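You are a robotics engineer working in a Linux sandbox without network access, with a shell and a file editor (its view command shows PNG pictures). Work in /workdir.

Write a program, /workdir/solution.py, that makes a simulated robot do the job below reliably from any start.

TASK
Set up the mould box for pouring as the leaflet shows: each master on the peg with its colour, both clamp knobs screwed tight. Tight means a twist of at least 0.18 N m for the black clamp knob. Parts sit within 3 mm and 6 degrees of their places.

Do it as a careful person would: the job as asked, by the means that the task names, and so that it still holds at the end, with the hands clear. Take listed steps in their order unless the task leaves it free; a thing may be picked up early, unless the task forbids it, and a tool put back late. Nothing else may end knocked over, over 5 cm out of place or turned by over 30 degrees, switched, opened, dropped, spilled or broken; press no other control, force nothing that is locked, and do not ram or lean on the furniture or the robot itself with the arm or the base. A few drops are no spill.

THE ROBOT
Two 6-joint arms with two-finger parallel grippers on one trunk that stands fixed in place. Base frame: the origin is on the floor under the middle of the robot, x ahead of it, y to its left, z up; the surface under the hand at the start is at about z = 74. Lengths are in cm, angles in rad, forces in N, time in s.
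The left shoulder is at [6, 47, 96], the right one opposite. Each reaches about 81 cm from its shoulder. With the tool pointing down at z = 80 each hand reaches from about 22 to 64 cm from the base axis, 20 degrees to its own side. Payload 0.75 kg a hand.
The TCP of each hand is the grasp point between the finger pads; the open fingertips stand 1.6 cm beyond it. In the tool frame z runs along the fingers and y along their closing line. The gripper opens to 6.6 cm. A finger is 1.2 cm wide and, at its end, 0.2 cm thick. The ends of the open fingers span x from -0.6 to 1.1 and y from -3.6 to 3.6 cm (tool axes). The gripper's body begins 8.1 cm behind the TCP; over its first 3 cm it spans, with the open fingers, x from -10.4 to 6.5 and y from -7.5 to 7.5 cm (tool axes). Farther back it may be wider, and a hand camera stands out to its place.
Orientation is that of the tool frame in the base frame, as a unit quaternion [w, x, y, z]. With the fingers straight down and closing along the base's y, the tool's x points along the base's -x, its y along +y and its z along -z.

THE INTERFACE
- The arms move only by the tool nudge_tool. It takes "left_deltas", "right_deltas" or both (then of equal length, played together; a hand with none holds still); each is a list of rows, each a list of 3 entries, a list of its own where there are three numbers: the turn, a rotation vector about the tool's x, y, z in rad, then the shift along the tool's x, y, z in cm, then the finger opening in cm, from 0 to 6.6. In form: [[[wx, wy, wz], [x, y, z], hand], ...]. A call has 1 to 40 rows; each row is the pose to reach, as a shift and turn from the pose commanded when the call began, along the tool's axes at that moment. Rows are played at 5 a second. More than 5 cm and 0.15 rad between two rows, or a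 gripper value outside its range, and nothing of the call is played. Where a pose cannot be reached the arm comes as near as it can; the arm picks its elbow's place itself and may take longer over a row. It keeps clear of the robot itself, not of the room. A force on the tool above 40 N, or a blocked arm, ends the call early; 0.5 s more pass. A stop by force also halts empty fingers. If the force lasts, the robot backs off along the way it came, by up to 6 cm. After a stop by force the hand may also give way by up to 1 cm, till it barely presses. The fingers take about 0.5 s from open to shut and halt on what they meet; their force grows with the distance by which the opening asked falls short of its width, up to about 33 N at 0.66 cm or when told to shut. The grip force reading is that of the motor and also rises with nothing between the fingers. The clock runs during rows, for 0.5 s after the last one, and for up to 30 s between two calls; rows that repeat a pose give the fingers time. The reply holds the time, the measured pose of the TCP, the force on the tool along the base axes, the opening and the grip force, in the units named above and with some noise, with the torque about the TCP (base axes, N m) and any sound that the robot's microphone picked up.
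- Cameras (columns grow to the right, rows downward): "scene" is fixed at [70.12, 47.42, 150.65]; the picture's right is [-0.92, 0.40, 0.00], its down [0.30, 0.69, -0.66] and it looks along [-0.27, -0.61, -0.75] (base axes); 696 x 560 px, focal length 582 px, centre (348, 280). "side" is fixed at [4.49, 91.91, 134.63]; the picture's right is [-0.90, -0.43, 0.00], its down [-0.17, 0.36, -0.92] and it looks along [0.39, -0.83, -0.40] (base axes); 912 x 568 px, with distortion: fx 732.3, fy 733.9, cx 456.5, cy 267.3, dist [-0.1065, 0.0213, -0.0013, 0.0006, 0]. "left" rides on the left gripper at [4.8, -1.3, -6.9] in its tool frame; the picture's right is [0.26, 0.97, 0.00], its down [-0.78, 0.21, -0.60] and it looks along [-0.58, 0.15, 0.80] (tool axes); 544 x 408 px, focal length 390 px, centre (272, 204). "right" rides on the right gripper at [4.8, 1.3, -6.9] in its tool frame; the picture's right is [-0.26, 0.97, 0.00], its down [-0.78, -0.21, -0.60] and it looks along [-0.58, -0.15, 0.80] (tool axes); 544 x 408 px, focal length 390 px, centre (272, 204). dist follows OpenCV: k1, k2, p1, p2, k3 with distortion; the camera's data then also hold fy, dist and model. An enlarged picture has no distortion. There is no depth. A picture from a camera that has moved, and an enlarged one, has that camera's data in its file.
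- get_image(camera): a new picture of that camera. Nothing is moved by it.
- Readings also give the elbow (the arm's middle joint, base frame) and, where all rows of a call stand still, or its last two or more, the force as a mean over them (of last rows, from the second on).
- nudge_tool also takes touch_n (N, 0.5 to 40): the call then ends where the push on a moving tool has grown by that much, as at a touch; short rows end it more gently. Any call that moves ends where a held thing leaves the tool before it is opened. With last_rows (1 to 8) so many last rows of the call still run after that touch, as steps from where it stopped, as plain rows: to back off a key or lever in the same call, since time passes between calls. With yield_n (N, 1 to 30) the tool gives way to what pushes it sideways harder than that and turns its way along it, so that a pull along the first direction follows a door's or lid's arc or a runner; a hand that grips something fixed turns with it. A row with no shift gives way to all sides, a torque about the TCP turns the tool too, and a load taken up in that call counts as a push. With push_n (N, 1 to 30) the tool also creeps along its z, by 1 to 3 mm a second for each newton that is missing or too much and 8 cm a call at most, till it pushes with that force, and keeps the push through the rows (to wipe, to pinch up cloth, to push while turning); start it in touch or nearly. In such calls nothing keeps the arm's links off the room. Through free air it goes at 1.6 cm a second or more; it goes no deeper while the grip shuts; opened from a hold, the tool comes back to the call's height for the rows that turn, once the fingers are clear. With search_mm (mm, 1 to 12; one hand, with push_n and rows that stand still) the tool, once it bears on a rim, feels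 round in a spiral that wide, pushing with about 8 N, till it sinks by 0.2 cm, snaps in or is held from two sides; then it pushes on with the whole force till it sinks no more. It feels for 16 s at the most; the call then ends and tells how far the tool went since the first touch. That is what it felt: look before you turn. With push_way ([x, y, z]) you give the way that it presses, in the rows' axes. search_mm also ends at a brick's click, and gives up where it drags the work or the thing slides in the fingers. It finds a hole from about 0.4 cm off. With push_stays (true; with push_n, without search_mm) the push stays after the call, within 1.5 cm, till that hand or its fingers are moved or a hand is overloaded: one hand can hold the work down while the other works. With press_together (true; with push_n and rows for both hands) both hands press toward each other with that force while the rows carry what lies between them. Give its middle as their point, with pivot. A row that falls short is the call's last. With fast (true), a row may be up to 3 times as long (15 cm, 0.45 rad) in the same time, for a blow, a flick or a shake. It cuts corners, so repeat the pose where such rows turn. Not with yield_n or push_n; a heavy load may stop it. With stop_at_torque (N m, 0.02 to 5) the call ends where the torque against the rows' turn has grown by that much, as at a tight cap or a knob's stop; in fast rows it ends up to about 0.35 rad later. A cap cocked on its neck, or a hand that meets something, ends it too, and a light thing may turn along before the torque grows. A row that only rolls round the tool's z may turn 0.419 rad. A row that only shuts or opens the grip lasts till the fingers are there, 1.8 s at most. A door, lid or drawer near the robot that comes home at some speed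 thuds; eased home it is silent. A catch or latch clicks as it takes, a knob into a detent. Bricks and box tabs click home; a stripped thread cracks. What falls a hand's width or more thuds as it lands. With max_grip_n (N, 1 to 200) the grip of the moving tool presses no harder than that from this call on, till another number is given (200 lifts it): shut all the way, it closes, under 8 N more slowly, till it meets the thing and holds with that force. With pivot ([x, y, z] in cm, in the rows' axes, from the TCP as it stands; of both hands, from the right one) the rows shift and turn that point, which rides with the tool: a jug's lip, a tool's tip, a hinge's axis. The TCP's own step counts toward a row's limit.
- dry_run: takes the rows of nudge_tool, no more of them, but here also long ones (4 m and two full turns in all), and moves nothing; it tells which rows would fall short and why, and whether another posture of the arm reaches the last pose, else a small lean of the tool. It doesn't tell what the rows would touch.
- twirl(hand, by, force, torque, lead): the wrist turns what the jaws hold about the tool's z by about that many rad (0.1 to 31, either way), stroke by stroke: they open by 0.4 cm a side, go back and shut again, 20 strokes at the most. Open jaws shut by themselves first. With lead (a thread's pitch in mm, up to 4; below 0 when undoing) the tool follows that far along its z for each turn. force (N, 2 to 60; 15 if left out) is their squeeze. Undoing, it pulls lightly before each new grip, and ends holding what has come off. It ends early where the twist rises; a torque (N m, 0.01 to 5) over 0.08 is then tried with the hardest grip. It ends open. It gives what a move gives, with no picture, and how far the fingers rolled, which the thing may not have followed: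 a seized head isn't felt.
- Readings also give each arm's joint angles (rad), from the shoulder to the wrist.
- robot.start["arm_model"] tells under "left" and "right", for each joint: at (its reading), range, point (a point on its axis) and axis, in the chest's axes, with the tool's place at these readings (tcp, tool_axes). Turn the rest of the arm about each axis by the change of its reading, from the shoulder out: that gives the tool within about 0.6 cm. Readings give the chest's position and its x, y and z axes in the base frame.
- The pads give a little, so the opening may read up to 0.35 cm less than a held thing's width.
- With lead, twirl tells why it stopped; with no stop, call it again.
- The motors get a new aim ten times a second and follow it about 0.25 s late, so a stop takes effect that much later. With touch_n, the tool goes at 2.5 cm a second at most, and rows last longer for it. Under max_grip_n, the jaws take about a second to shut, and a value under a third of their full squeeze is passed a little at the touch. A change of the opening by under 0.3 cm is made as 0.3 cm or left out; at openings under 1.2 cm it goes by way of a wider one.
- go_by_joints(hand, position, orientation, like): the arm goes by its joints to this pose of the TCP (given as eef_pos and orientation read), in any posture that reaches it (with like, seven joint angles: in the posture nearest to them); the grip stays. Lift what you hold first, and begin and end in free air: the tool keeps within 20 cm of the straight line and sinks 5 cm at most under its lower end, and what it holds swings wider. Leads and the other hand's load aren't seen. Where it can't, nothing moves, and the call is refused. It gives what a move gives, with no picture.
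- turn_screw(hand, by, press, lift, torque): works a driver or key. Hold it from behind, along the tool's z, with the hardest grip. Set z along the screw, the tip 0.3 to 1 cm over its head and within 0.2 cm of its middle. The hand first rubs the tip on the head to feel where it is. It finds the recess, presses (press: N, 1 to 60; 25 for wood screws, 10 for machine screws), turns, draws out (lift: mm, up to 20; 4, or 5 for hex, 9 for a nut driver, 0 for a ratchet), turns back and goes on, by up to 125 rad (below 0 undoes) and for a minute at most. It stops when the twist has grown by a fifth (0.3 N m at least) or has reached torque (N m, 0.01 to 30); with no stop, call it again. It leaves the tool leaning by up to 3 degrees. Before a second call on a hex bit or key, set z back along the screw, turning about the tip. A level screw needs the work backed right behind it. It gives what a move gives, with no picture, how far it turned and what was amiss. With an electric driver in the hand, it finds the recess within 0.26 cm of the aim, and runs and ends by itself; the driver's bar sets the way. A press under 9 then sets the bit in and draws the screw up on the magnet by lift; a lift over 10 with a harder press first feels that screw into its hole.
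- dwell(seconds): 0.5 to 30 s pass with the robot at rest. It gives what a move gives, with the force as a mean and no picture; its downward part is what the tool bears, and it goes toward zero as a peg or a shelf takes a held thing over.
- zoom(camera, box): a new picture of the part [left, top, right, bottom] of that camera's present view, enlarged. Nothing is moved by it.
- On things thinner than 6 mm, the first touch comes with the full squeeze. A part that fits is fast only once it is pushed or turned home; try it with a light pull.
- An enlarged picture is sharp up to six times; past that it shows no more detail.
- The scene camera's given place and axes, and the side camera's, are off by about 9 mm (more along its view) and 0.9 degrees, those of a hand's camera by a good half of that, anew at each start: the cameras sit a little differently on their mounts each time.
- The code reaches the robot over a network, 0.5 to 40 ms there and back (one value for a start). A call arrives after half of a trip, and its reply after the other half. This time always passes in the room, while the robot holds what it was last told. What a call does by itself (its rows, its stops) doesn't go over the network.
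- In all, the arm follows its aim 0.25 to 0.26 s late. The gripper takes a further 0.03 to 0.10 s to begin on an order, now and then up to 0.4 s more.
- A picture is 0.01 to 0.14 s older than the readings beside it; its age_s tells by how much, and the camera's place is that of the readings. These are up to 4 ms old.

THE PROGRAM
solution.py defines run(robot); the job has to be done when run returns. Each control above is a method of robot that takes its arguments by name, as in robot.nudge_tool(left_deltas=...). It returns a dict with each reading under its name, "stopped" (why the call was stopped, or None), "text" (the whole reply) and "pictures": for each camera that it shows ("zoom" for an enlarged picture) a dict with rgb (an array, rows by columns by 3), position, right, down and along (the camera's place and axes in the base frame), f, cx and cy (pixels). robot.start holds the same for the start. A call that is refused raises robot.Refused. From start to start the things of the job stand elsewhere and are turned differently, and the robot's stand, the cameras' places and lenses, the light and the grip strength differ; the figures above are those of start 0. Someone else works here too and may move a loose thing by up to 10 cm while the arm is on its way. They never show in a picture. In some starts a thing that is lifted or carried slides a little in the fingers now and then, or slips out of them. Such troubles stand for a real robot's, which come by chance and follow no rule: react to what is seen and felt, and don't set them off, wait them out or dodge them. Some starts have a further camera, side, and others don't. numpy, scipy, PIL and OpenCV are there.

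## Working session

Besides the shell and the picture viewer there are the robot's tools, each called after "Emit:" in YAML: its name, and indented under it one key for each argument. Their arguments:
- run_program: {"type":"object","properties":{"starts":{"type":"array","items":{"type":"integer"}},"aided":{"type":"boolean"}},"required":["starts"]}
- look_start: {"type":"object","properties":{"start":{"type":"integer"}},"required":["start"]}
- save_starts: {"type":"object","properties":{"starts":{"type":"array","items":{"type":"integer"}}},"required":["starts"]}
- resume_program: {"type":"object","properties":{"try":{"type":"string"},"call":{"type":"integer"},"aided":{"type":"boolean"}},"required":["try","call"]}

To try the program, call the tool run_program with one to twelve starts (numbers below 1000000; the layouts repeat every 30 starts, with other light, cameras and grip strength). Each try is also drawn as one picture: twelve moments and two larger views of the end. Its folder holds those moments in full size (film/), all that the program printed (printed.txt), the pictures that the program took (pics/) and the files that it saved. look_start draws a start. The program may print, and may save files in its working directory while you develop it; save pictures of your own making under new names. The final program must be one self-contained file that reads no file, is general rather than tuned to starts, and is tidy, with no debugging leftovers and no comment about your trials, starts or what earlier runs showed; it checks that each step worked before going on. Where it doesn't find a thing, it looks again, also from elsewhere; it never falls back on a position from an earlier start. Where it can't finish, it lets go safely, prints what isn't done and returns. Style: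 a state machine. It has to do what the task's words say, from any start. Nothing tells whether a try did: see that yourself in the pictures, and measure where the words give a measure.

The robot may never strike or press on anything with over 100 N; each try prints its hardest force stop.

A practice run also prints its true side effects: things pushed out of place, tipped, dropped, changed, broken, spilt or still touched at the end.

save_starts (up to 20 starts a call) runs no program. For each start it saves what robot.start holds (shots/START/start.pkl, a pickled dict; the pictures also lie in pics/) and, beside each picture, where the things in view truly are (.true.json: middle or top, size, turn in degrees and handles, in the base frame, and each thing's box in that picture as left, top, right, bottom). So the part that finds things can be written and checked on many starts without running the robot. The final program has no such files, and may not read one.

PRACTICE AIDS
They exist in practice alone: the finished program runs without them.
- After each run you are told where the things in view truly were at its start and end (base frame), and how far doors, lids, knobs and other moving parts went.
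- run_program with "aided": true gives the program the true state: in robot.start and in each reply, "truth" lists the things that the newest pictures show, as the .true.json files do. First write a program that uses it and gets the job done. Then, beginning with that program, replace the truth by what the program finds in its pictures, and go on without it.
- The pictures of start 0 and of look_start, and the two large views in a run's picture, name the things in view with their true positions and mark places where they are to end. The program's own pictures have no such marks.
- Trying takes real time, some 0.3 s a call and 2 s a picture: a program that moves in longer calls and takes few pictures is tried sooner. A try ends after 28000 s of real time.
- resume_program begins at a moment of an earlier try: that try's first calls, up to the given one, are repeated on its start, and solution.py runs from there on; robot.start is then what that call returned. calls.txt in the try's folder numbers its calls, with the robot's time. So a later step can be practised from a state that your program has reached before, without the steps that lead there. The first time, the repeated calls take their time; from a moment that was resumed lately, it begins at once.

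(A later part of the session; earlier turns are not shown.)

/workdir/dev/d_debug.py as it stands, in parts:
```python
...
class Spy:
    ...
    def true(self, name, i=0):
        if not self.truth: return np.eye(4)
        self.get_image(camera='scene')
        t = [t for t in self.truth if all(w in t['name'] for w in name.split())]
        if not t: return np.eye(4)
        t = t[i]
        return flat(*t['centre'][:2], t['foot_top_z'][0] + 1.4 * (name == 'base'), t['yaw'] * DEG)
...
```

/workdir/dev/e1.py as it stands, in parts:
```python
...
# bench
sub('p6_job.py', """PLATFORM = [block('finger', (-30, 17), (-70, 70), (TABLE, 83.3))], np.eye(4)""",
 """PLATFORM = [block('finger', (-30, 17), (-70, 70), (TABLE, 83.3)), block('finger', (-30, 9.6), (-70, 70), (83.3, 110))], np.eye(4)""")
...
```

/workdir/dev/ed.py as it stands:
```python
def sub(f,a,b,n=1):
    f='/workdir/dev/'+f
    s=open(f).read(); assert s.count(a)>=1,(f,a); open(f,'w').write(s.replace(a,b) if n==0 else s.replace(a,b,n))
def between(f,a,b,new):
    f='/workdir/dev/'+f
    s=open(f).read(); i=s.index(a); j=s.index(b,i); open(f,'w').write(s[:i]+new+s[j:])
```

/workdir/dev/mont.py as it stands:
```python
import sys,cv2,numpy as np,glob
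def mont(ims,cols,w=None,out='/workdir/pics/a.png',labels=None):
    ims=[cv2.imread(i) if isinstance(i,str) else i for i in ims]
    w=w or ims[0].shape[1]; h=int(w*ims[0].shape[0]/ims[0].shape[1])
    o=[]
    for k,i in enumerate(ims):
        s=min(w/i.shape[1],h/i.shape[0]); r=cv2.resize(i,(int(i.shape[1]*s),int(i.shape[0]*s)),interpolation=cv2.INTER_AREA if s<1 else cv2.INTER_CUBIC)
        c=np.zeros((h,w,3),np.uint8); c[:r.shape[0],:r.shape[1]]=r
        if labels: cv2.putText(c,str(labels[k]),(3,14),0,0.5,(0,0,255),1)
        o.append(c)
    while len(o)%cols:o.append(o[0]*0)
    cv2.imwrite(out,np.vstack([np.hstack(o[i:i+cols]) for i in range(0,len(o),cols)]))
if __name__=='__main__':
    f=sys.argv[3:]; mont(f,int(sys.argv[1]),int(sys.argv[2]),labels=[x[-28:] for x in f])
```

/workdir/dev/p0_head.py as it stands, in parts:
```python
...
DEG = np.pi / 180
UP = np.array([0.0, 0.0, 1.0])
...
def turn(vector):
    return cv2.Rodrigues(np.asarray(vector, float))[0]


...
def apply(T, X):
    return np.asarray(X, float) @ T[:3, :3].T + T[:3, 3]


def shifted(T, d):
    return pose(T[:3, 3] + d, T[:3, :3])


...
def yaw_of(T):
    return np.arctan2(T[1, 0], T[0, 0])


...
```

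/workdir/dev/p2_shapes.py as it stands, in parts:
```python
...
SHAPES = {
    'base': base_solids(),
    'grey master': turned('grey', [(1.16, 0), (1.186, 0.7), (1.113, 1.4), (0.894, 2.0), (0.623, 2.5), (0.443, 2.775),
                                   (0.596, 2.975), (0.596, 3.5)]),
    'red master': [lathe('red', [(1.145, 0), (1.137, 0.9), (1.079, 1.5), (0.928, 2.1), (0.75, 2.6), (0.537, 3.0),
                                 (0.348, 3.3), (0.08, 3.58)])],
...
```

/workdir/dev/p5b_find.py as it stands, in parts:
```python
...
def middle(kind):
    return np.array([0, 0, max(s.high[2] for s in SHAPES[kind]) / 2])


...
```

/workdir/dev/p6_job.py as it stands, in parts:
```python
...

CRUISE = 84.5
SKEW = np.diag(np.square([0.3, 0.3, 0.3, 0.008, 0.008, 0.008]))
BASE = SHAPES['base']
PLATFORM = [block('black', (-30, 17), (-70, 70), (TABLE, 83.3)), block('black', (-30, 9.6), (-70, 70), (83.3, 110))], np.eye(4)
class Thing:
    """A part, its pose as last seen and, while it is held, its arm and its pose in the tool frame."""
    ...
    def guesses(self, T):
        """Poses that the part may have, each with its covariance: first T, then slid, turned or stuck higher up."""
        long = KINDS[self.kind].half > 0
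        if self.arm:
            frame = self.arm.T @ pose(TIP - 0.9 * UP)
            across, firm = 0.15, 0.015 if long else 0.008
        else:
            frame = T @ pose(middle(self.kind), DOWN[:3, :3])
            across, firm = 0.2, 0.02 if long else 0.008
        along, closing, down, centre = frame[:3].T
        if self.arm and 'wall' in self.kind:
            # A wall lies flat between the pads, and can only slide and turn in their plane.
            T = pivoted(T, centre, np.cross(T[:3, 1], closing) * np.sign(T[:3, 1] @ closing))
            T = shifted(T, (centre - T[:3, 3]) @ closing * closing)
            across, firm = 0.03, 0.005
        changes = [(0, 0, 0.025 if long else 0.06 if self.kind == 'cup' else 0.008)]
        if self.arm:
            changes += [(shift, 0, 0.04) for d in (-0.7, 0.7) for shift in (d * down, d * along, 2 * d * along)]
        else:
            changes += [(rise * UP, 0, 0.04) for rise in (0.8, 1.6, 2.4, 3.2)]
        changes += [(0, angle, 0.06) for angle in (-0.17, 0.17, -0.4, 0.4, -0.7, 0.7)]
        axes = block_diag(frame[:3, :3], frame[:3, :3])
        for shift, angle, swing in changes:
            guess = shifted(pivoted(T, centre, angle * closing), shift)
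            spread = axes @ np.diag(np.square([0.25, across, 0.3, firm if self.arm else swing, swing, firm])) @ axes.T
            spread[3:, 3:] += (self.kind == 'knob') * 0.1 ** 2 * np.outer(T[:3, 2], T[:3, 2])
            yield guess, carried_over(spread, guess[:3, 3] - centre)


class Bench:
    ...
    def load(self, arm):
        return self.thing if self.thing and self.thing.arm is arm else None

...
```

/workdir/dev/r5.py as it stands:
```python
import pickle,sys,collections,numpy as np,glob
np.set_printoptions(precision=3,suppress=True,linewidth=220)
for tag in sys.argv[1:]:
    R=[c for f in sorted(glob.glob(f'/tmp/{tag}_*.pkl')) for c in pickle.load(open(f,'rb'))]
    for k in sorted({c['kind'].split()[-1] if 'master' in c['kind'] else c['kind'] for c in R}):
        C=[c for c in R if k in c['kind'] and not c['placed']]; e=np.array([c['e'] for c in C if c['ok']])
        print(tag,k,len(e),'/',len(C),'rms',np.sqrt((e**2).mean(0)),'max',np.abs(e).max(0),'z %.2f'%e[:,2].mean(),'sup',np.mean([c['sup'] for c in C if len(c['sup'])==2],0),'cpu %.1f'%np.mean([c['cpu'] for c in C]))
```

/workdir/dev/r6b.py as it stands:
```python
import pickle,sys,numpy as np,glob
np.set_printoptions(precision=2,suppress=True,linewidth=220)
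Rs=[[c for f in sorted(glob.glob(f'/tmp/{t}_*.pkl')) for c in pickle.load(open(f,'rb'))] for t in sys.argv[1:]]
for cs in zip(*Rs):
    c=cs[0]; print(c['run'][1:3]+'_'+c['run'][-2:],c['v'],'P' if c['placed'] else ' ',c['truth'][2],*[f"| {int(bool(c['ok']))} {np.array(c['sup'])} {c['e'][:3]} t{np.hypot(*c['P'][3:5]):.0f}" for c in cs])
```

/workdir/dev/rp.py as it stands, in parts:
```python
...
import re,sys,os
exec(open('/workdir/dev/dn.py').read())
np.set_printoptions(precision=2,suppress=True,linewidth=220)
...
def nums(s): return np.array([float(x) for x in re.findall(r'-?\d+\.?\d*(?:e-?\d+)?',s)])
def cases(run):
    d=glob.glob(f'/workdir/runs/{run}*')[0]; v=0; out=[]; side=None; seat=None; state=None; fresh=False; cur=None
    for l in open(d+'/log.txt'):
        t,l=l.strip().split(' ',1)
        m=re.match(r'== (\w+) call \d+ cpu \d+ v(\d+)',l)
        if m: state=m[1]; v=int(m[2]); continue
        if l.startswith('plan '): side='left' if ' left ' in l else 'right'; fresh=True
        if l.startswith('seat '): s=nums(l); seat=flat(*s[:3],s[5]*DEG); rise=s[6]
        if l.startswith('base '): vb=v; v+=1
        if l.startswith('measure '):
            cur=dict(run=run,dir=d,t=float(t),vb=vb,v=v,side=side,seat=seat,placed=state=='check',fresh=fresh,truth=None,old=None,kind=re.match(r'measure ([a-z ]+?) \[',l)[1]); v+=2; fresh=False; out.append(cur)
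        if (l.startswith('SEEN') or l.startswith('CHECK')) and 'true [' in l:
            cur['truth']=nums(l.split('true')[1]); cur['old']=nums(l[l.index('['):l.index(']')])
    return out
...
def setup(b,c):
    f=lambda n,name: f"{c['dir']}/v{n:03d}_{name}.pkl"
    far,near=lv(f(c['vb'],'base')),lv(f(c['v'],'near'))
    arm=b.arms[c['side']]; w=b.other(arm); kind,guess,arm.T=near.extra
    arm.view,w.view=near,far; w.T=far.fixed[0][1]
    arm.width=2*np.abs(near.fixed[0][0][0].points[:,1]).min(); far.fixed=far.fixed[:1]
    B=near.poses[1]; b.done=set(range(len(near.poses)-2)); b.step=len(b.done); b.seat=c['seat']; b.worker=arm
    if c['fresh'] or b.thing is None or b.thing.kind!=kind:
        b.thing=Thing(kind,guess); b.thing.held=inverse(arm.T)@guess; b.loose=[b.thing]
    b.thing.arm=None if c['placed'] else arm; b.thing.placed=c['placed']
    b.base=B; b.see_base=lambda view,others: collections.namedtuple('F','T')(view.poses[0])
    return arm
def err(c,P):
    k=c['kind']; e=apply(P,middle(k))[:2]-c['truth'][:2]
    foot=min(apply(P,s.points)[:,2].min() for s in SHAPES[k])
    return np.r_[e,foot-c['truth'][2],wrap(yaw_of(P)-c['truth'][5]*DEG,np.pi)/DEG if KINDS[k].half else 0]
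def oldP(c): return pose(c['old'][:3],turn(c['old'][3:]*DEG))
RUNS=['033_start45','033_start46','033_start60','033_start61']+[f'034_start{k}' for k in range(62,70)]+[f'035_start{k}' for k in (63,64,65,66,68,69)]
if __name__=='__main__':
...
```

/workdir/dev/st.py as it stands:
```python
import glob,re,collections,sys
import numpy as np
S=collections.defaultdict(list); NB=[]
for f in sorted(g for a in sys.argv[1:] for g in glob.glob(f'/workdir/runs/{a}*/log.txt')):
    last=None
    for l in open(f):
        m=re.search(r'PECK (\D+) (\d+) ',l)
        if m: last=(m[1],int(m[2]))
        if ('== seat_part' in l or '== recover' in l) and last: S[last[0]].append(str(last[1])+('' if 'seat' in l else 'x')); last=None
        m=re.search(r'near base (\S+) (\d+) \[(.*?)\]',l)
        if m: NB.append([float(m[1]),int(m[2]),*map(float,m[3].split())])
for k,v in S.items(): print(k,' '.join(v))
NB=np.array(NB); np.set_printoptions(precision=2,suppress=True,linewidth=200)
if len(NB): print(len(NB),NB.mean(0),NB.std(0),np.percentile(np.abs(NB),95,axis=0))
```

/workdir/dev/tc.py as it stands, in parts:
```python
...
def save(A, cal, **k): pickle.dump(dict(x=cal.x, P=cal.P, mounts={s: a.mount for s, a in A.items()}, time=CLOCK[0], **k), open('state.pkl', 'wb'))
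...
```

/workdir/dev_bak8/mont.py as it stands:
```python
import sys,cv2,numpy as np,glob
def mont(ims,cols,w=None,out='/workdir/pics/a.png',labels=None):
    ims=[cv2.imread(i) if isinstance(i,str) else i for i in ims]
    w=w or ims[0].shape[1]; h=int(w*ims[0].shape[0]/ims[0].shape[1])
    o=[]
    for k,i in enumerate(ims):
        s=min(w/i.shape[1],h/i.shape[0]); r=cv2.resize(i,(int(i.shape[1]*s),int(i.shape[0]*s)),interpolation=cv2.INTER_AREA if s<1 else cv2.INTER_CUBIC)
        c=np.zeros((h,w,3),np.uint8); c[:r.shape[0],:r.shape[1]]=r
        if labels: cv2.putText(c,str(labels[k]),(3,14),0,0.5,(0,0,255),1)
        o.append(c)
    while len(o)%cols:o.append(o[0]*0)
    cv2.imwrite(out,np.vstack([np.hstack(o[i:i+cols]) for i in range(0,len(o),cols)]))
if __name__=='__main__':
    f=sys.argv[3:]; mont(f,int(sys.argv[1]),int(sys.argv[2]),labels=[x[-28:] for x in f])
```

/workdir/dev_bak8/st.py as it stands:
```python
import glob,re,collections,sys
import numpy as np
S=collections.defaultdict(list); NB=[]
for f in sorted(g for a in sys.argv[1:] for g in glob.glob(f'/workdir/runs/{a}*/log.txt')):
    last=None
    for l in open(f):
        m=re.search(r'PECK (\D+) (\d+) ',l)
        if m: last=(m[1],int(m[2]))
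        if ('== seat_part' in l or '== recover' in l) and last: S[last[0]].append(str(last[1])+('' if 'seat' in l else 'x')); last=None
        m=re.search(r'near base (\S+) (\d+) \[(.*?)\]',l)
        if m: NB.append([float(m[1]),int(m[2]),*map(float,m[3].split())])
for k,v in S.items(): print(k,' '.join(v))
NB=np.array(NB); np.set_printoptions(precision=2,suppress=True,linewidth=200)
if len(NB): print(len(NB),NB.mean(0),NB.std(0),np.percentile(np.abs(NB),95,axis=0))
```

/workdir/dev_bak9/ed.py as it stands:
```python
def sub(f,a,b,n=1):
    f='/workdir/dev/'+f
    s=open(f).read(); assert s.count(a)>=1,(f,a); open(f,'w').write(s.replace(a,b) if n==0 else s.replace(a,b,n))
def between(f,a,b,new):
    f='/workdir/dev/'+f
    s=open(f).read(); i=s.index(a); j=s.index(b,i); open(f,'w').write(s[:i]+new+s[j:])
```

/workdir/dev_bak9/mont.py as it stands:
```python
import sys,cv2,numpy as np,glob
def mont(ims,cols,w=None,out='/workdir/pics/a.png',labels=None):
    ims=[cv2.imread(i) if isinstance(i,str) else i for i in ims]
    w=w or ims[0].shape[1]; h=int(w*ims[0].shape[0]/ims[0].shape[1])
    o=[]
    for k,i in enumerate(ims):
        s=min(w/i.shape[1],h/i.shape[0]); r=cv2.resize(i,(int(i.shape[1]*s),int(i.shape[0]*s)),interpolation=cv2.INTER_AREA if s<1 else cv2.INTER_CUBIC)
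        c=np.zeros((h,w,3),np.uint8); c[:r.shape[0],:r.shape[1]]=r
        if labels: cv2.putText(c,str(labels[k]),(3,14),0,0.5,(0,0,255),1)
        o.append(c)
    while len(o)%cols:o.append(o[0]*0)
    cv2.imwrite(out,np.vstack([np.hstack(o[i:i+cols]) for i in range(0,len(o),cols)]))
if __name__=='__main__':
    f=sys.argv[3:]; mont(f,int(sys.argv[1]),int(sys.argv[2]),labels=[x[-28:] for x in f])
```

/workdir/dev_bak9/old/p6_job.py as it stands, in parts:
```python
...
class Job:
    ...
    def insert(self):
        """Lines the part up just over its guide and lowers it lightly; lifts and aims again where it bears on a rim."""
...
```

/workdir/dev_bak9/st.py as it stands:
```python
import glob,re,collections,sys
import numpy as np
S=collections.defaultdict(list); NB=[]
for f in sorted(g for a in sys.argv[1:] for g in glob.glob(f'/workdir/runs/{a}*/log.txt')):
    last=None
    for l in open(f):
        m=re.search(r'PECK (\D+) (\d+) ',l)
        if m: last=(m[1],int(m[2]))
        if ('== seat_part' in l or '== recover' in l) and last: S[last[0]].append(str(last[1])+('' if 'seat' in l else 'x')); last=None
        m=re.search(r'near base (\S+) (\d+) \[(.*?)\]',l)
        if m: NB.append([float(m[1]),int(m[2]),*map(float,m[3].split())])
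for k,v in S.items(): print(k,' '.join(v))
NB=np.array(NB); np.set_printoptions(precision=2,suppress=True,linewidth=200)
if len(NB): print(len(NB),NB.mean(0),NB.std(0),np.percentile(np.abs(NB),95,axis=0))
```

```bash
cd /workdir; python3 -c "
from PIL import Image
im=Image.open('runs/036_start70/film.png'); print(im.size); w,h=im.size; im.crop((0,int(h*0.55),w,h)).save('pics/a.png')"; python3 dev/st.py 036 | tail -12; t=$(grep "plan cup" runs/036_start69/log.txt | head -1 | awk '{print int($1)}'); W=150 ./l 036_start69 $t 9999 "trim\|convincing\|[0-9] base \|near base\|watch\|==\|slid\|measure\|see " | head -60
```

```text
(1280, 1000)
grey master 0 0 0 0 0 0
yellow master 0 0 0 0 0 0
red master 0 0 0 0 0 0
long wall 0 0 0 0 0 0 0 0 0 0 1 0
short wall 1 0 0 0 0 0 0 0 0 1 0 0
cross 0 0 0 0 0 0
knob 0 0 0 0 0 0 0 0 0 0 0 0
cup 1 0 0 0 3x 3x 3x 0 0
425 [  0.84 385.71  -0.1   -0.04   0.16   0.02   0.29   0.07] [  0.09 136.     0.18   0.14   0.24   0.35   0.45   0.16] [  0.97 631.     0.39   0.31   0.57   0.68   0.99   0.38]
 992.2 CHECK knob True [-0.06 0.03 -0.15 -0.01 0.08 4.79] [-0.15 -0.15] true [-0.02 -0.11 0. 0. 0. 8.]
 992.2 plan cup right tip [0. 0. 2.3] way [0. 0. -1.] lean 0.0 45.579
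1006.6 at grasp [-0.1 -0.11 -0.12 -0.25 0.24 -0.05] width 3.94
1009.1 in hand 3.94 0.598 102 [-0.15 0.04 0.49 0.15 -0.23 -0.]
1009.1 seat [0. 0. 4.83 0. 0. 60.] 0.0
1017.8 SEEN [0.33 -0.01 3.39 0.53 -1.8 -0.01] depth [-2.22 -2.22] true [0.28 -0. 2.97 0. 0. -79.]
1025.7 PECK cup 0 [0. 0.] [-0. -0.07 1.17 -0.13 0.05 -0.12] -> [-0.01 -0.19 1.08 -0.27 -0.03 -0.15] [0.7, -0.7, 6.7]
1025.7 SEEN [0.05 -0.18 1.16 -0.19 -0.56 -0.23] depth [0.01 0.01] true [0.07 -0.07 0.67 0. 0. -79.]
1029.4 SEEN [-0.64 0.12 2.16 0.01 -0.43 0.31] depth [-0.99 -0.99] true [-0.56 0.29 1.87 0. 0. -79.]
1034.8 PECK cup 1 [0. 0.] [0.23 0.03 1.99 0.1 -0.33 0.19] -> [0.15 -0.05 1.13 -0.33 0.73 0.13] [-2.5, -6.6, 5.4]
1034.8 SEEN [-0.17 -0.12 1.04 -1.71 6.43 0.02] depth [0.13 0.13] true [0.21 0.07 0.67 0. 0. -79.]
1039.7 deeper [-0.12 -0.12 1.03 -1.66 6.65 -0.01] [-4.2, -7.8, 6.2]
1039.7 SEEN [-0.05 -0.09 1.05 -1.37 5.5 0.01] depth [0.12 0.12] true [0.21 0.07 0.67 0. 0. -80.]
1042.7 SEEN [0.32 -0.01 2.87 1. -2.24 0.19] depth [-1.7 -1.7] true [0.35 0.06 2.37 0. 0. -79.]
1049.1 PECK cup 2 [0. 0.16] [0.12 0.24 1.77 -0.05 -0.57 -0.01] -> [-0.11 0.13 1.2 -0.29 0.33 0.05] [-1.4, -3.4, 5.3]
1049.1 SEEN [-0.05 0.12 1.1 -0.19 -0.04 -0.1] depth [0.07 0.07] true [0. 0.28 0.77 0. 0. -79.]
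1053.9 SEEN [-0.29 0.07 2.64 -0.39 2.16 0.08] depth [-1.47 -1.47] true [-0.14 0.29 2.37 0. 0. -79.]
1060.3 PECK cup 3 [0. -0.16] [0.14 -0.16 1.71 -0.2 0.01 0.04] -> [0.05 -0.2 1.1 -0.22 0.38 0.08] [-0.9, -2.3, 7.5]
1060.3 SEEN [0.13 -0.09 1.17 0.17 -1.5 -0.01] depth [-0. -0.] true [0.14 -0. 0.77 0. 0. -79.]
1060.3 SETBACK the cup does not go in
1072.0 seat [0. 0. 4.83 0. 0. 60.] 0.0
1082.3 SEEN [0.2 -0.12 2.87 -0.15 0.34 0.15] depth [-1.7 -1.7] true [0.21 -0.07 2.27 0. 0. -80.]
1092.4 PECK cup 0 [0. 0.] [0. -0.01 1.25 -0.44 -0.16 0.24] -> [0.13 -0.11 1.11 -0.32 -0.07 0.07] [-2.2, -6.0, 16.7]
1092.4 SEEN [0.09 -0.14 1.01 -0.66 1.79 0.07] depth [0.16 0.16] true [0.14 -0. 0.67 0. 0. -81.]
1101.0 SEEN [-0.26 -0.17 1.32 0.02 -0.27 -0.2] depth [-0.15 -0.15] true [-0.35 -0.06 0.97 0. 0. -81.]
1109.4 PECK cup 1 [0.13 0.] [0.25 0.02 1.68 0.32 -0.83 0.] -> [0.15 -0.01 1.18 0.09 -0.41 0.02] [-1.6, -3.5, 4.9]
1109.4 SEEN [0.21 -0.02 1.11 0.5 -1.34 0.19] depth [0.06 0.06] true [0.14 0.14 0.67 0. 0. -80.]
1115.0 SEEN [-0.39 -0.18 2.01 -0.92 2.71 -0.1] depth [-0.84 -0.84] true [-0.14 0. 1.87 0. 0. -81.]
1127.7 PECK cup 2 [-0.13 0.] [0.03 0.08 1.79 0.06 -0.6 -0.09] -> [-0.1 -0.01 1.11 -0.12 0.04 -0.07] [-2.6, -5.5, 5.2]
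1127.7 SEEN [-0.45 -0.04 1.05 -1.44 5.61 -0.26] depth [0.12 0.12] true [-0.14 0.14 0.77 0. 0. -80.]
1134.5 SEEN [0.22 0.16 3.02 0.67 -3.53 0.24] depth [-1.85 -1.85] true [0.22 0.21 2.57 0. 0. -79.]
1149.1 PECK cup 3 [0. 0.] [0.28 0.02 2.16 0.04 -0.77 0.03] -> [0.1 -0.02 1.15 -0.27 0.26 -0.02] [-4.4, -6.3, 8.7]
1149.1 SEEN [-0.03 -0.08 0.99 -0.89 3.92 -0.15] depth [0.18 0.18] true [0.21 0.07 0.77 0. 0. -81.]
1158.6 deeper [0.06 -0.08 0.99 -1. 3.95 -0.18] [-3.4, -7.5, 10.5]
1158.6 SEEN [0.03 -0.01 1.03 -0.8 3.77 -0.18] depth [0.14 0.14] true [0.28 -0. 0.67 0. 0. -81.]
1158.6 SETBACK the cup does not go in
1175.8 seat [0. 0. 4.83 0. 0. 60.] 0.0
1186.7 SEEN [0.02 -0.03 3.13 -1.04 2.43 -0.3] depth [-1.96 -1.96] true [0.21 -0.07 2.47 0. 0. -81.]
1196.2 PECK cup 0 [0. 0.] [0.08 0.08 1.53 0.07 0.2 0.5] -> [0.11 0.11 1.18 0.01 0.34 0.35] [-3.1, -5.7, 10.5]
1196.2 SEEN [0.02 -0.01 0.98 -0.58 3.15 0.18] depth [0.19 0.19] true [0.28 -0. 0.77 0. 0. -81.]
1198.5 SEEN [0.04 -0.19 2.64 0.21 -0.52 -0.02] depth [-1.47 -1.47] true [0.14 -0.14 2.47 0. 0. -81.]
1204.5 PECK cup 1 [0.07 0.26] [0.22 0.32 1.78 -0.02 -0.23 0.08] -> [0.07 0.22 1.19 -0.32 0.45 0.17] [-1.7, -4.9, 9.1]
1204.5 SEEN [-0.05 0.34 1.05 -0.89 2.24 -0.22] depth [0.12 0.12] true [0.22 0.35 0.87 0. 0. -81.]
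1208.6 SEEN [0.09 0.22 2.56 0.06 -0.1 -0.02] depth [-1.39 -1.39] true [0.29 0.14 2.47 0. 0. -80.]
1216.9 PECK cup 2 [-0.07 -0.26] [0.03 -0.19 1.81 0.39 -0.72 0.05] -> [-0.08 -0.28 1.11 0.22 -0.07 0.] [-0.5, -1.4, 4.9]
1216.9 SEEN [0.01 -0.2 1.08 1.05 -1.98 0.29] depth [0.09 0.09] true [0.14 -0.29 0.87 0. 0. -80.]
1222.8 SEEN [0.01 -0.11 2.71 -0.74 1.45 -0.22] depth [-1.54 -1.54] true [0.21 -0.07 2.77 0. 0. -81.]
1230.3 PECK cup 3 [0. 0.] [0.13 0.1 1.75 0.17 0.19 0.01] -> [-0.1 0.03 1.02 0.04 0.49 0.] [-1.2, -2.6, 8.4]
1230.3 SEEN [-0.15 0.06 0.99 0.28 0.32 -0.04] depth [0.18 0.18] true [0. 0. 0.87 0. 0. -81.]
1236.3 deeper [-0.02 0.09 0.99 0.36 0.18 -0.03] [-0.9, -1.6, 13.9]
1236.3 SEEN [-0.18 0.05 0.97 -0.21 3.26 -0.2] depth [0.2 0.2] true [0.14 -0. 0.87 0. 0. -81.]
1236.3 SETBACK the cup does not go in
1252.4 seat [0. 0. 4.83 0. 0. 60.] 0.0
1263.6 SEEN [0.15 0.04 2.95 0.17 -1.81 0.18] depth [-1.78 -1.78] true [0.35 0.06 2.77 0. 0. -81.]
1271.6 PECK cup 0 [0. 0.] [0.25 0.07 1.95 0.17 -0.39 0.09] -> [0.08 -0.05 0.55 -0.4 0.97 0.11] [-3.7, -6.8, 4.1]
1271.6 SEEN [0.09 -0.05 0.47 -0.27 1.25 -0.22] depth [0.7 0.7] true [0.28 -0.15 0.27 0. 0. -81.]
1275.9 home [0.28 -0.02 0.47 -0.37 -0.25 -0.08] [0.0, -1.7, 4.9]
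1282.7 released 6.1
1284.1 CHECK cup True [0.29 0.01 0.04 -0.68 -3.47 0.18] [0.04 0.04] true [0.14 -0. 0.07 0. 0. -81.]
```

View /workdir/pics/a.png

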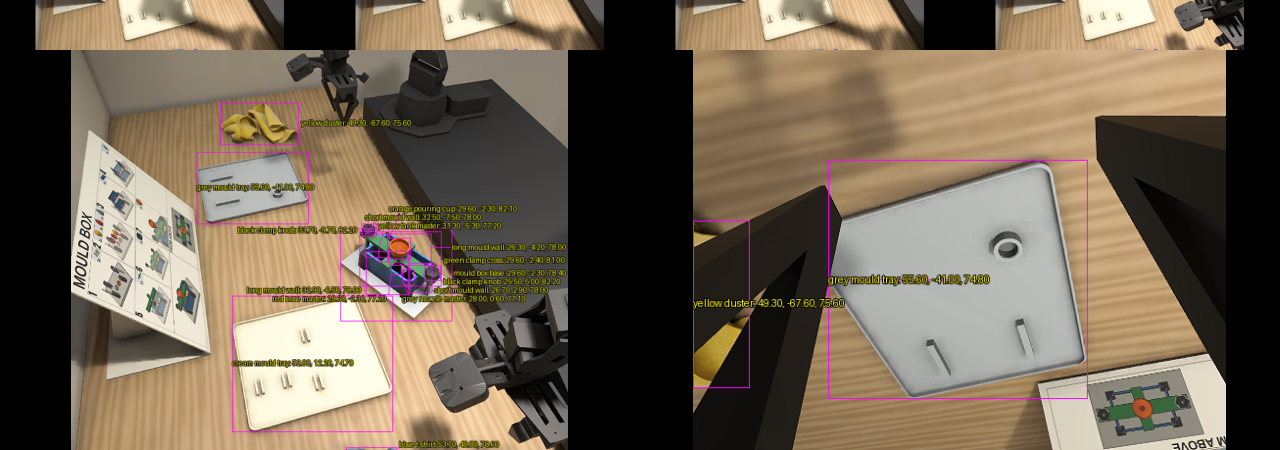

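```bash
cd /workdir; python3 - <<'E'
import sys; sys.path.insert(0,'/workdir/dev')
from ed import *
sub('rp.py',"""    foot=min(apply(P,s.points)[:,2].min() for s in SHAPES[k])
""","""    foot=min(apply(P,s.points)[:,2].min() for s in SHAPES[k])
    if k=='cup':
        R=P[:3,:3]@turn((c['truth'][5]*DEG-yaw_of(P))*UP); foot=apply(P,middle(k))[2]-np.abs(R[2])@[2.1,2.1,1.8]+0.07
""")
sub('rp.py',"""        if l.startswith('seat ')""","""        if l.startswith('plan '): dz=0
        if l.startswith('in hand'): s=nums(l); dz=s[5]*(s[1]>0.6)
        if l.startswith('seat ')""")
sub('rp.py',"cur=dict(run=run,","cur=dict(dz=dz,run=run,")
sub('rp.py',"""        b.thing=Thing(kind,guess);""","""        if kind=='cup' and not c['placed']: guess=shifted(guess,-c['dz']*UP)
        b.thing=Thing(kind,guess);""")
sub('rp.py',"for k in (63,64,65,66,68,69)]","for k in (63,64,65,66,68,69)]+[f'036_start{k}' for k in (63,65,66,68,69,70)]")
sub('p6_job.py',"np.square([0.25, across, 0.3, firm if","np.square([0.25, across, ZS if self.kind == 'cup' and self.arm else 0.3, firm if")
sub('p6_job.py',"0.06 if self.kind == 'cup' else 0.008","SW if self.kind == 'cup' else 0.008")
sub('p6_job.py',"CRUISE = 84.5\n","CRUISE = 84.5\nZS, SW = 0.3, 0.06\n")
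E
export A="033_start45 033_start46 033_start60 033_start61 034_start62 035_start63 036_start63 036_start65 036_start66" B="034_start67 034_start69 035_start64 036_start68 036_start69 036_start70"; ./rr c0 cup; X="ZS=0.1;SW=0.15" ./rr c1 cup;  X="ZS=0.05;SW=0.3" ./rr c2 cup; python3 dev/r5.py c0 c1 c2; python3 dev/r6b.py c0 c1 c2 | grep -v " P " | awk '$3>1.7' | cut -c1-150
```

```text
c0 cup 48 / 48 rms [0.09  0.09  0.233 0.   ] max [0.215 0.223 0.549 0.   ] z 0.18 sup [0.895 0.758] cpu 2.1
c1 cup 48 / 48 rms [0.09  0.099 0.21  0.   ] max [0.204 0.268 0.531 0.   ] z 0.16 sup [0.835 0.769] cpu 2.6
c2 cup 48 / 48 rms [0.11  0.094 0.232 0.   ] max [0.351 0.228 0.558 0.   ] z 0.16 sup [0.866 0.755] cpu 2.9
33_45 203   2.87 | 1 [0.95 0.89] [0.06 0.02 0.07] t2 | 1 [0.77 0.89] [0.04 0.01 0.06] t2 | 1 [0.78 0.85] [0.06 0.01 0.04] t2
33_46 208   2.37 | 1 [0.88 0.89] [0.   0.   0.22] t2 | 1 [0.81 0.89] [ 0.   -0.    0.22] t1 | 1 [0.89 0.79] [-0.08  0.02  0.36] t0
33_60 182   2.47 | 1 [0.95 0.87] [0.13 0.14 0.3 ] t4 | 1 [0.95 0.87] [0.15 0.14 0.28] t4 | 1 [0.73 0.79] [0.18 0.17 0.26] t8
33_61 176   3.47 | 1 [0.79 0.82] [0.13 0.02 0.27] t1 | 1 [0.89 0.83] [0.2  0.09 0.2 ] t7 | 1 [0.84 0.76] [0.25 0.09 0.16] t9
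34_62 192   2.47 | 1 [0.98 0.87] [ 0.1  -0.09  0.38] t2 | 1 [0.9  0.88] [ 0.08 -0.11  0.34] t2 | 1 [1.   0.84] [ 0.04 -0.07  0.48] t1
35_63 224   3.07 | 1 [0.74 0.79] [-0.15  0.01  0.13] t4 | 1 [0.81 0.82] [-0.16 -0.01  0.1 ] t5 | 1 [0.73 0.74] [-0.12  0.01  0.04] t7
35_63 230   2.17 | 1 [0.99 0.73] [-0.12 -0.02  0.02] t8 | 1 [0.99 0.86] [-0.14 -0.05  0.1 ] t7 | 1 [0.81 0.71] [-0.12 -0.04 -0.  ] t8
35_63 236   2.87 | 1 [0.88 0.51] [-0.21  0.05  0.13] t4 | 1 [0.67 0.56] [-0.19  0.05  0.01] t5 | 1 [0.88 0.51] [-0.35 -0.01  0.1 ] t3
36_63 211   2.97 | 1 [0.92 0.66] [0.09 0.22 0.25] t4 | 1 [0.94 0.71] [0.1  0.27 0.18] t7 | 1 [0.93 0.82] [0.06 0.23 0.24] t5
36_63 217   2.27 | 1 [0.99 0.73] [-0.08  0.08  0.02] t2 | 1 [0.99 0.74] [-0.07  0.1  -0.01] t2 | 1 [0.99 0.76] [-0.09  0.08  0.04] t1
36_65 197   3.27 | 1 [0.91 0.87] [0.07 0.08 0.18] t2 | 1 [0.9  0.85] [0.11 0.1  0.14] t2 | 1 [0.85 0.84] [0.09 0.07 0.13] t2
36_66 219   2.57 | 1 [0.89 0.87] [ 0.08 -0.05  0.27] t1 | 1 [0.78 0.85] [ 0.1  -0.07  0.24] t1 | 1 [0.87 0.82] [-0.03 -0.02  0.21] t3
34_67 182   2.77 | 1 [0.81 0.97] [ 0.02 -0.03  0.19] t1 | 1 [0.81 0.97] [ 0.02 -0.03  0.18] t1 | 1 [0.81 0.97] [ 0.03 -0.03  0.18] t1
34_67 188   2.47 | 1 [0.95 0.87] [-0.05  0.03 -0.02] t2 | 1 [0.8 0.9] [-0.09  0.   -0.01] t1 | 1 [0.81 0.88] [-0.08  0.   -0.02] t2
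34_69 289   2.57 | 1 [0.97 0.88] [0.09 0.03 0.29] t1 | 1 [0.8  0.91] [0.09 0.01 0.27] t0 | 1 [0.82 0.76] [0.13 0.04 0.27] t4
34_69 295   1.77 | 1 [0.98 0.83] [-0.07  0.04  0.11] t5 | 1 [0.84 0.86] [-0.01  0.02 -0.03] t7 | 1 [0.86 0.86] [-0.03  0.02 -0.04] t7
34_69 301   2.87 | 1 [0.86 0.63] [-0.07  0.1  -0.05] t4 | 1 [0.82 0.79] [-0.15  0.14 -0.09] t4 | 1 [0.78 0.79] [-0.17  0.06 -0.23] t6
35_64 221   3.47 | 1 [0.89 0.8 ] [0.03 0.13 0.16] t2 | 1 [0.75 0.82] [0.04 0.11 0.17] t1 | 1 [0.89 0.75] [-0.07  0.12  0.31] t0
36_68 196   2.87 | 1 [0.89 0.47] [-0.11  0.04  0.33] t4 | 1 [0.84 0.59] [-0.05  0.07  0.23] t6 | 1 [0.88 0.54] [-0.11  0.06  0.23] t7
36_69 220   2.97 | 1 [0.73 0.58] [ 0.01 -0.03  0.42] t2 | 1 [0.66 0.68] [-0.04 -0.08  0.36] t1 | 1 [0.75 0.58] [-0.04 -0.04  0.46] t1
36_69 226   1.87 | 1 [0.67 0.61] [-0.09 -0.17  0.34] t0 | 1 [0.72 0.64] [-0.11 -0.23  0.17] t2 | 1 [0.7  0.55] [-0.08 -0.19  0.33] t1
36_69 235   2.37 | 1 [0.66 0.54] [-0.09 -0.1   0.46] t2 | 1 [0.65 0.48] [-0.09 -0.15  0.45] t1 | 1 [0.62 0.56] [-0.15 -0.16  0.46] t1
36_69 241   2.37 | 1 [0.79 0.5 ] [-0.08 -0.2   0.26] t2 | 1 [0.77 0.49] [-0.09 -0.21  0.23] t3 | 1 [0.77 0.55] [-0.11 -0.22  0.18] t3
36_70 205   2.47 | 1 [1.   0.75] [0.04 0.07 0.26] t1 | 1 [1.   0.73] [0.04 0.07 0.26] t1 | 1 [1.   0.73] [0.03 0.08 0.26] t1
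```

```bash
cd /workdir; python3 dev/mont.py 2 760 runs/036_start69/v220*jpg runs/036_start69/v221*jpg runs/034_start62/v192*jpg runs/034_start62/v193*jpg; python3 - <<'E'
import json,glob
for f in glob.glob('/workdir/shots/0/pics/*scene*.true.json'):
    for t in json.load(open(f)):
        if 'cup' in str(t): print(t)
E
```

```text
(no output)
```

View /workdir/pics/a.png

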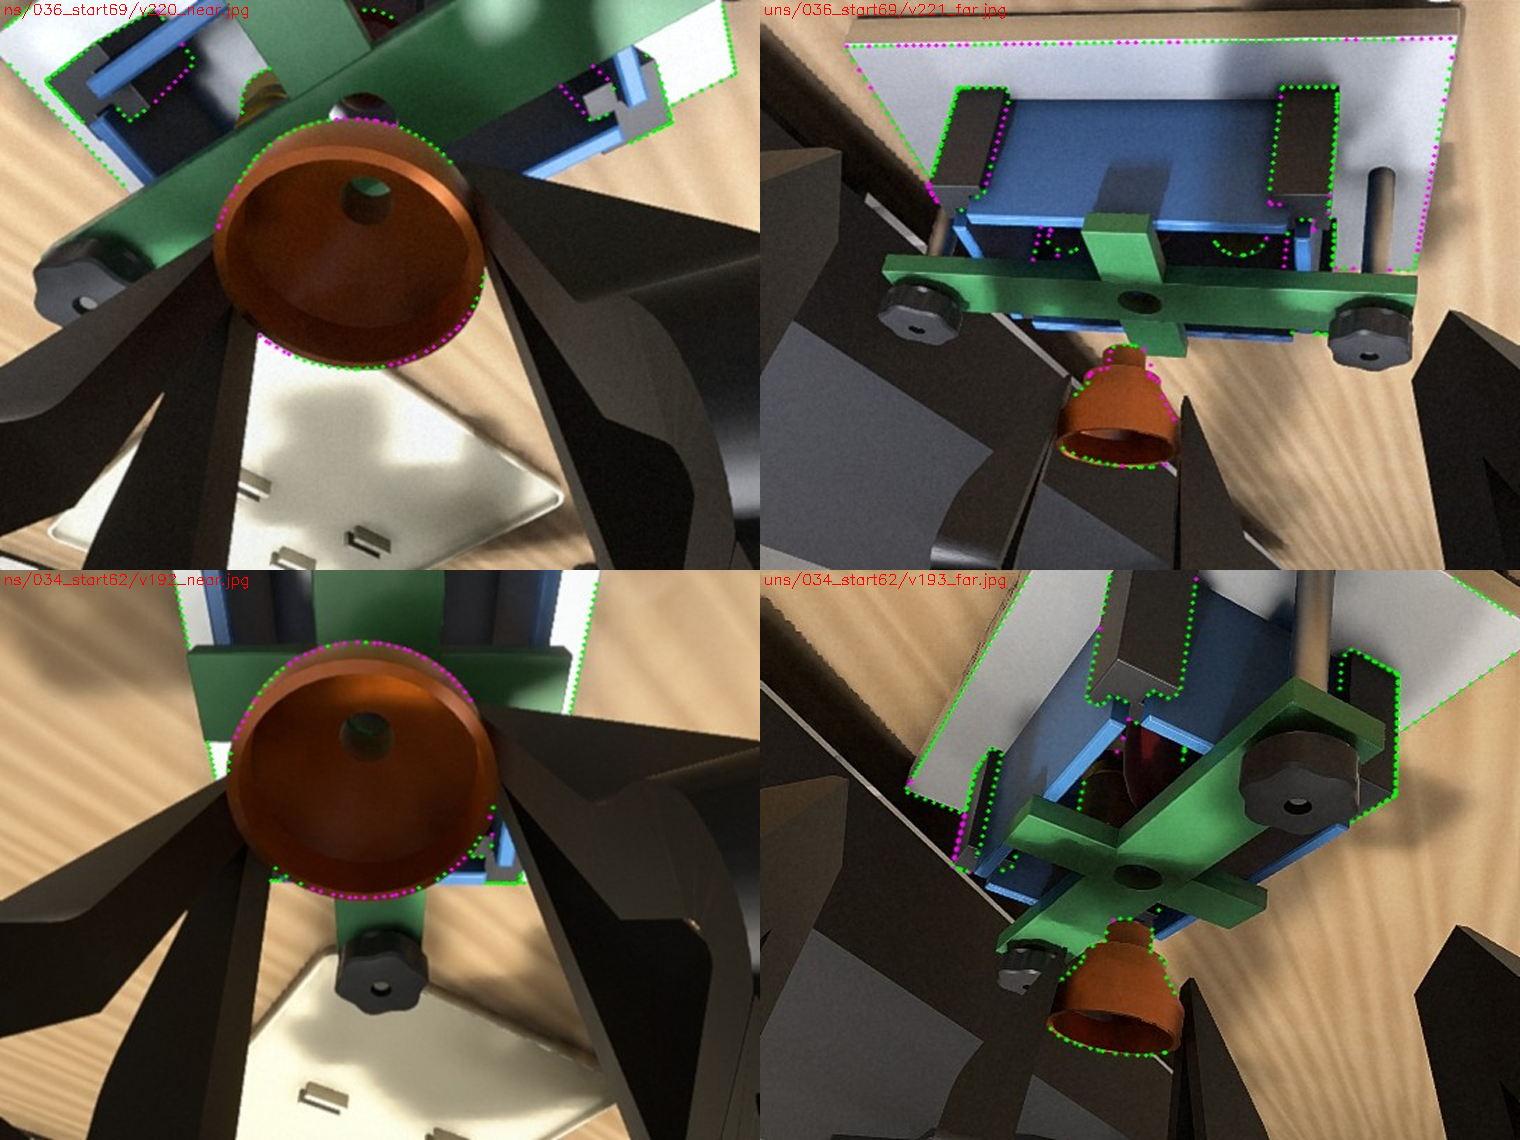

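```bash
cd /workdir; python3 - <<'E'
import sys; sys.path.insert(0,'/workdir/dev')
from ed import *
sub('p6_job.py',"""        changes = [(0, 0, 0.025""","""        if self.arm and self.kind == 'cup':
            across, firm = AC, SW
        changes = [(0, 0, 0.025""")
sub('p6_job.py',"ZS, SW = 0.3, 0.06","ZS, SW, AC = 0.3, 0.06, 0.15")
E
export A="033_start45 033_start46 033_start60 033_start61 034_start62 035_start63 036_start63 036_start65 036_start66" B="034_start67 034_start69 035_start64 036_start68 036_start69 036_start70"; X="ZS=0.3;SW=0.1" ./rr c0 cup; X="ZS=0.12;SW=0.15;AC=0.07" ./rr c1 cup;  X="ZS=0.2;SW=0.3;AC=0.1" ./rr c2 cup; python3 dev/r5.py c0 c1 c2; python3 dev/r6b.py c0 c1 c2 | grep -v " P " | awk '$3>1.7' | cut -c1-150
```

```text
c0 cup 48 / 48 rms [0.076 0.067 0.171 0.   ] max [0.165 0.19  0.539 0.   ] z 0.11 sup [0.947 0.856] cpu 1.3
c1 cup 48 / 48 rms [0.083 0.066 0.157 0.   ] max [0.209 0.207 0.555 0.   ] z 0.09 sup [0.882 0.858] cpu 1.6
c2 cup 48 / 48 rms [0.075 0.064 0.164 0.   ] max [0.175 0.162 0.534 0.   ] z 0.10 sup [0.94  0.846] cpu 1.5
33_45 203   2.87 | 1 [0.95 0.87] [0.06 0.02 0.07] t3 | 1 [0.74 0.85] [0.03 0.01 0.07] t2 | 1 [0.94 0.86] [0.07 0.02 0.07] t3
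33_46 208   2.37 | 1 [0.89 0.85] [0.01 0.01 0.21] t2 | 1 [0.83 0.86] [-0.    0.01  0.2 ] t2 | 1 [0.88 0.85] [0.02 0.01 0.21] t2
33_60 182   2.47 | 1 [0.94 0.84] [0.13 0.14 0.28] t4 | 1 [0.93 0.84] [0.14 0.14 0.28] t4 | 1 [0.93 0.84] [0.13 0.14 0.28] t4
33_61 176   3.47 | 1 [0.81 0.79] [0.05 0.11 0.26] t3 | 1 [0.76 0.82] [0.18 0.05 0.22] t5 | 1 [0.76 0.84] [0.15 0.03 0.23] t2
34_62 192   2.47 | 1 [0.99 0.87] [ 0.1  -0.09  0.36] t2 | 1 [0.88 0.85] [ 0.08 -0.11  0.36] t2 | 1 [0.88 0.8 ] [ 0.07 -0.1   0.37] t2
35_63 224   3.07 | 1 [0.86 0.72] [-0.16  0.02  0.11] t4 | 1 [0.79 0.84] [-0.17 -0.01  0.09] t4 | 1 [0.75 0.74] [-0.18 -0.03  0.11] t3
35_63 230   2.17 | 1 [0.98 0.82] [-0.11 -0.06  0.08] t10 | 1 [0.84 0.85] [-0.04 -0.08 -0.06] t10 | 1 [0.98 0.77] [-0.08 -0.05  0.08] t10
35_63 236   2.87 | 1 [0.99 0.87] [-0.11 -0.08 -0.  ] t10 | 1 [0.88 0.86] [-0.19 -0.14 -0.1 ] t11 | 1 [0.89 0.81] [-0.1  -0.1  -0.09] t9
36_63 211   2.97 | 1 [0.97 0.69] [0.11 0.19 0.24] t4 | 1 [0.97 0.69] [0.1  0.21 0.21] t5 | 1 [0.99 0.79] [0.09 0.16 0.21] t3
36_63 217   2.27 | 1 [1.   0.78] [-0.04  0.01 -0.18] t3 | 1 [0.99 0.76] [-0.06  0.03 -0.13] t3 | 1 [0.99 0.75] [-0.02  0.03 -0.18] t3
36_65 197   3.27 | 1 [0.93 0.86] [0.08 0.08 0.15] t2 | 1 [0.89 0.84] [0.07 0.06 0.15] t2 | 1 [0.9  0.86] [0.05 0.05 0.15] t1
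36_66 219   2.57 | 1 [0.89 0.92] [ 0.08 -0.01  0.21] t2 | 1 [0.77 0.9 ] [ 0.08 -0.02  0.21] t2 | 1 [0.89 0.9 ] [ 0.1  -0.01  0.2 ] t3
34_67 182   2.77 | 1 [0.82 0.95] [ 0.02 -0.03  0.2 ] t1 | 1 [0.81 0.95] [ 0.03 -0.03  0.2 ] t1 | 1 [0.8  0.95] [ 0.02 -0.02  0.2 ] t1
34_67 188   2.47 | 1 [0.97 0.9 ] [-0.04  0.04 -0.02] t3 | 1 [0.97 0.84] [-0.02  0.06 -0.02] t5 | 1 [0.94 0.9 ] [-0.03  0.04 -0.03] t3
34_69 289   2.57 | 1 [0.98 0.9 ] [0.1  0.03 0.26] t1 | 1 [0.79 0.93] [0.08 0.02 0.27] t1 | 1 [0.98 0.86] [0.11 0.03 0.27] t2
34_69 295   1.77 | 1 [0.99 0.83] [-0.05  0.05  0.11] t6 | 1 [0.83 0.88] [-0.02  0.02 -0.03] t6 | 1 [0.98 0.91] [ 0.    0.04 -0.01] t8
34_69 301   2.87 | 1 [0.97 0.77] [-0.11  0.13  0.08] t1 | 1 [0.72 0.86] [-0.09  0.09 -0.08] t2 | 1 [0.99 0.75] [-0.1   0.14  0.09] t1
35_64 221   3.47 | 1 [0.89 0.84] [0.03 0.13 0.14] t2 | 1 [0.78 0.92] [0.02 0.1  0.17] t1 | 1 [0.89 0.82] [0.04 0.13 0.14] t2
36_68 196   2.87 | 1 [0.66 0.94] [0.09 0.09 0.45] t3 | 1 [0.91 0.69] [-0.02 -0.    0.24] t3 | 1 [0.91 0.6 ] [-0.07  0.02  0.31] t6
36_69 220   2.97 | 1 [0.89 0.85] [0.02 0.05 0.15] t6 | 1 [0.88 0.84] [0.05 0.06 0.14] t6 | 1 [0.89 0.82] [0.03 0.06 0.14] t6
36_69 226   1.87 | 1 [0.9  0.88] [-0.1  -0.05 -0.02] t8 | 1 [0.9  0.88] [-0.08 -0.04 -0.03] t8 | 1 [0.89 0.89] [-0.09 -0.04 -0.03] t8
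36_69 235   2.37 | 1 [0.88 0.87] [-0.11  0.05  0.08] t9 | 1 [0.89 0.85] [-0.1   0.05  0.08] t10 | 1 [0.88 0.87] [-0.11  0.05  0.08] t10
36_69 241   2.37 | 1 [0.98 0.88] [-0.07 -0.01 -0.06] t9 | 1 [0.98 0.88] [-0.07 -0.01 -0.06] t9 | 1 [0.98 0.88] [-0.07 -0.   -0.06] t9
36_70 205   2.47 | 1 [0.99 0.84] [0.09 0.04 0.2 ] t1 | 1 [0.99 0.84] [0.09 0.04 0.19] t1 | 1 [0.99 0.85] [0.09 0.04 0.19] t1
```

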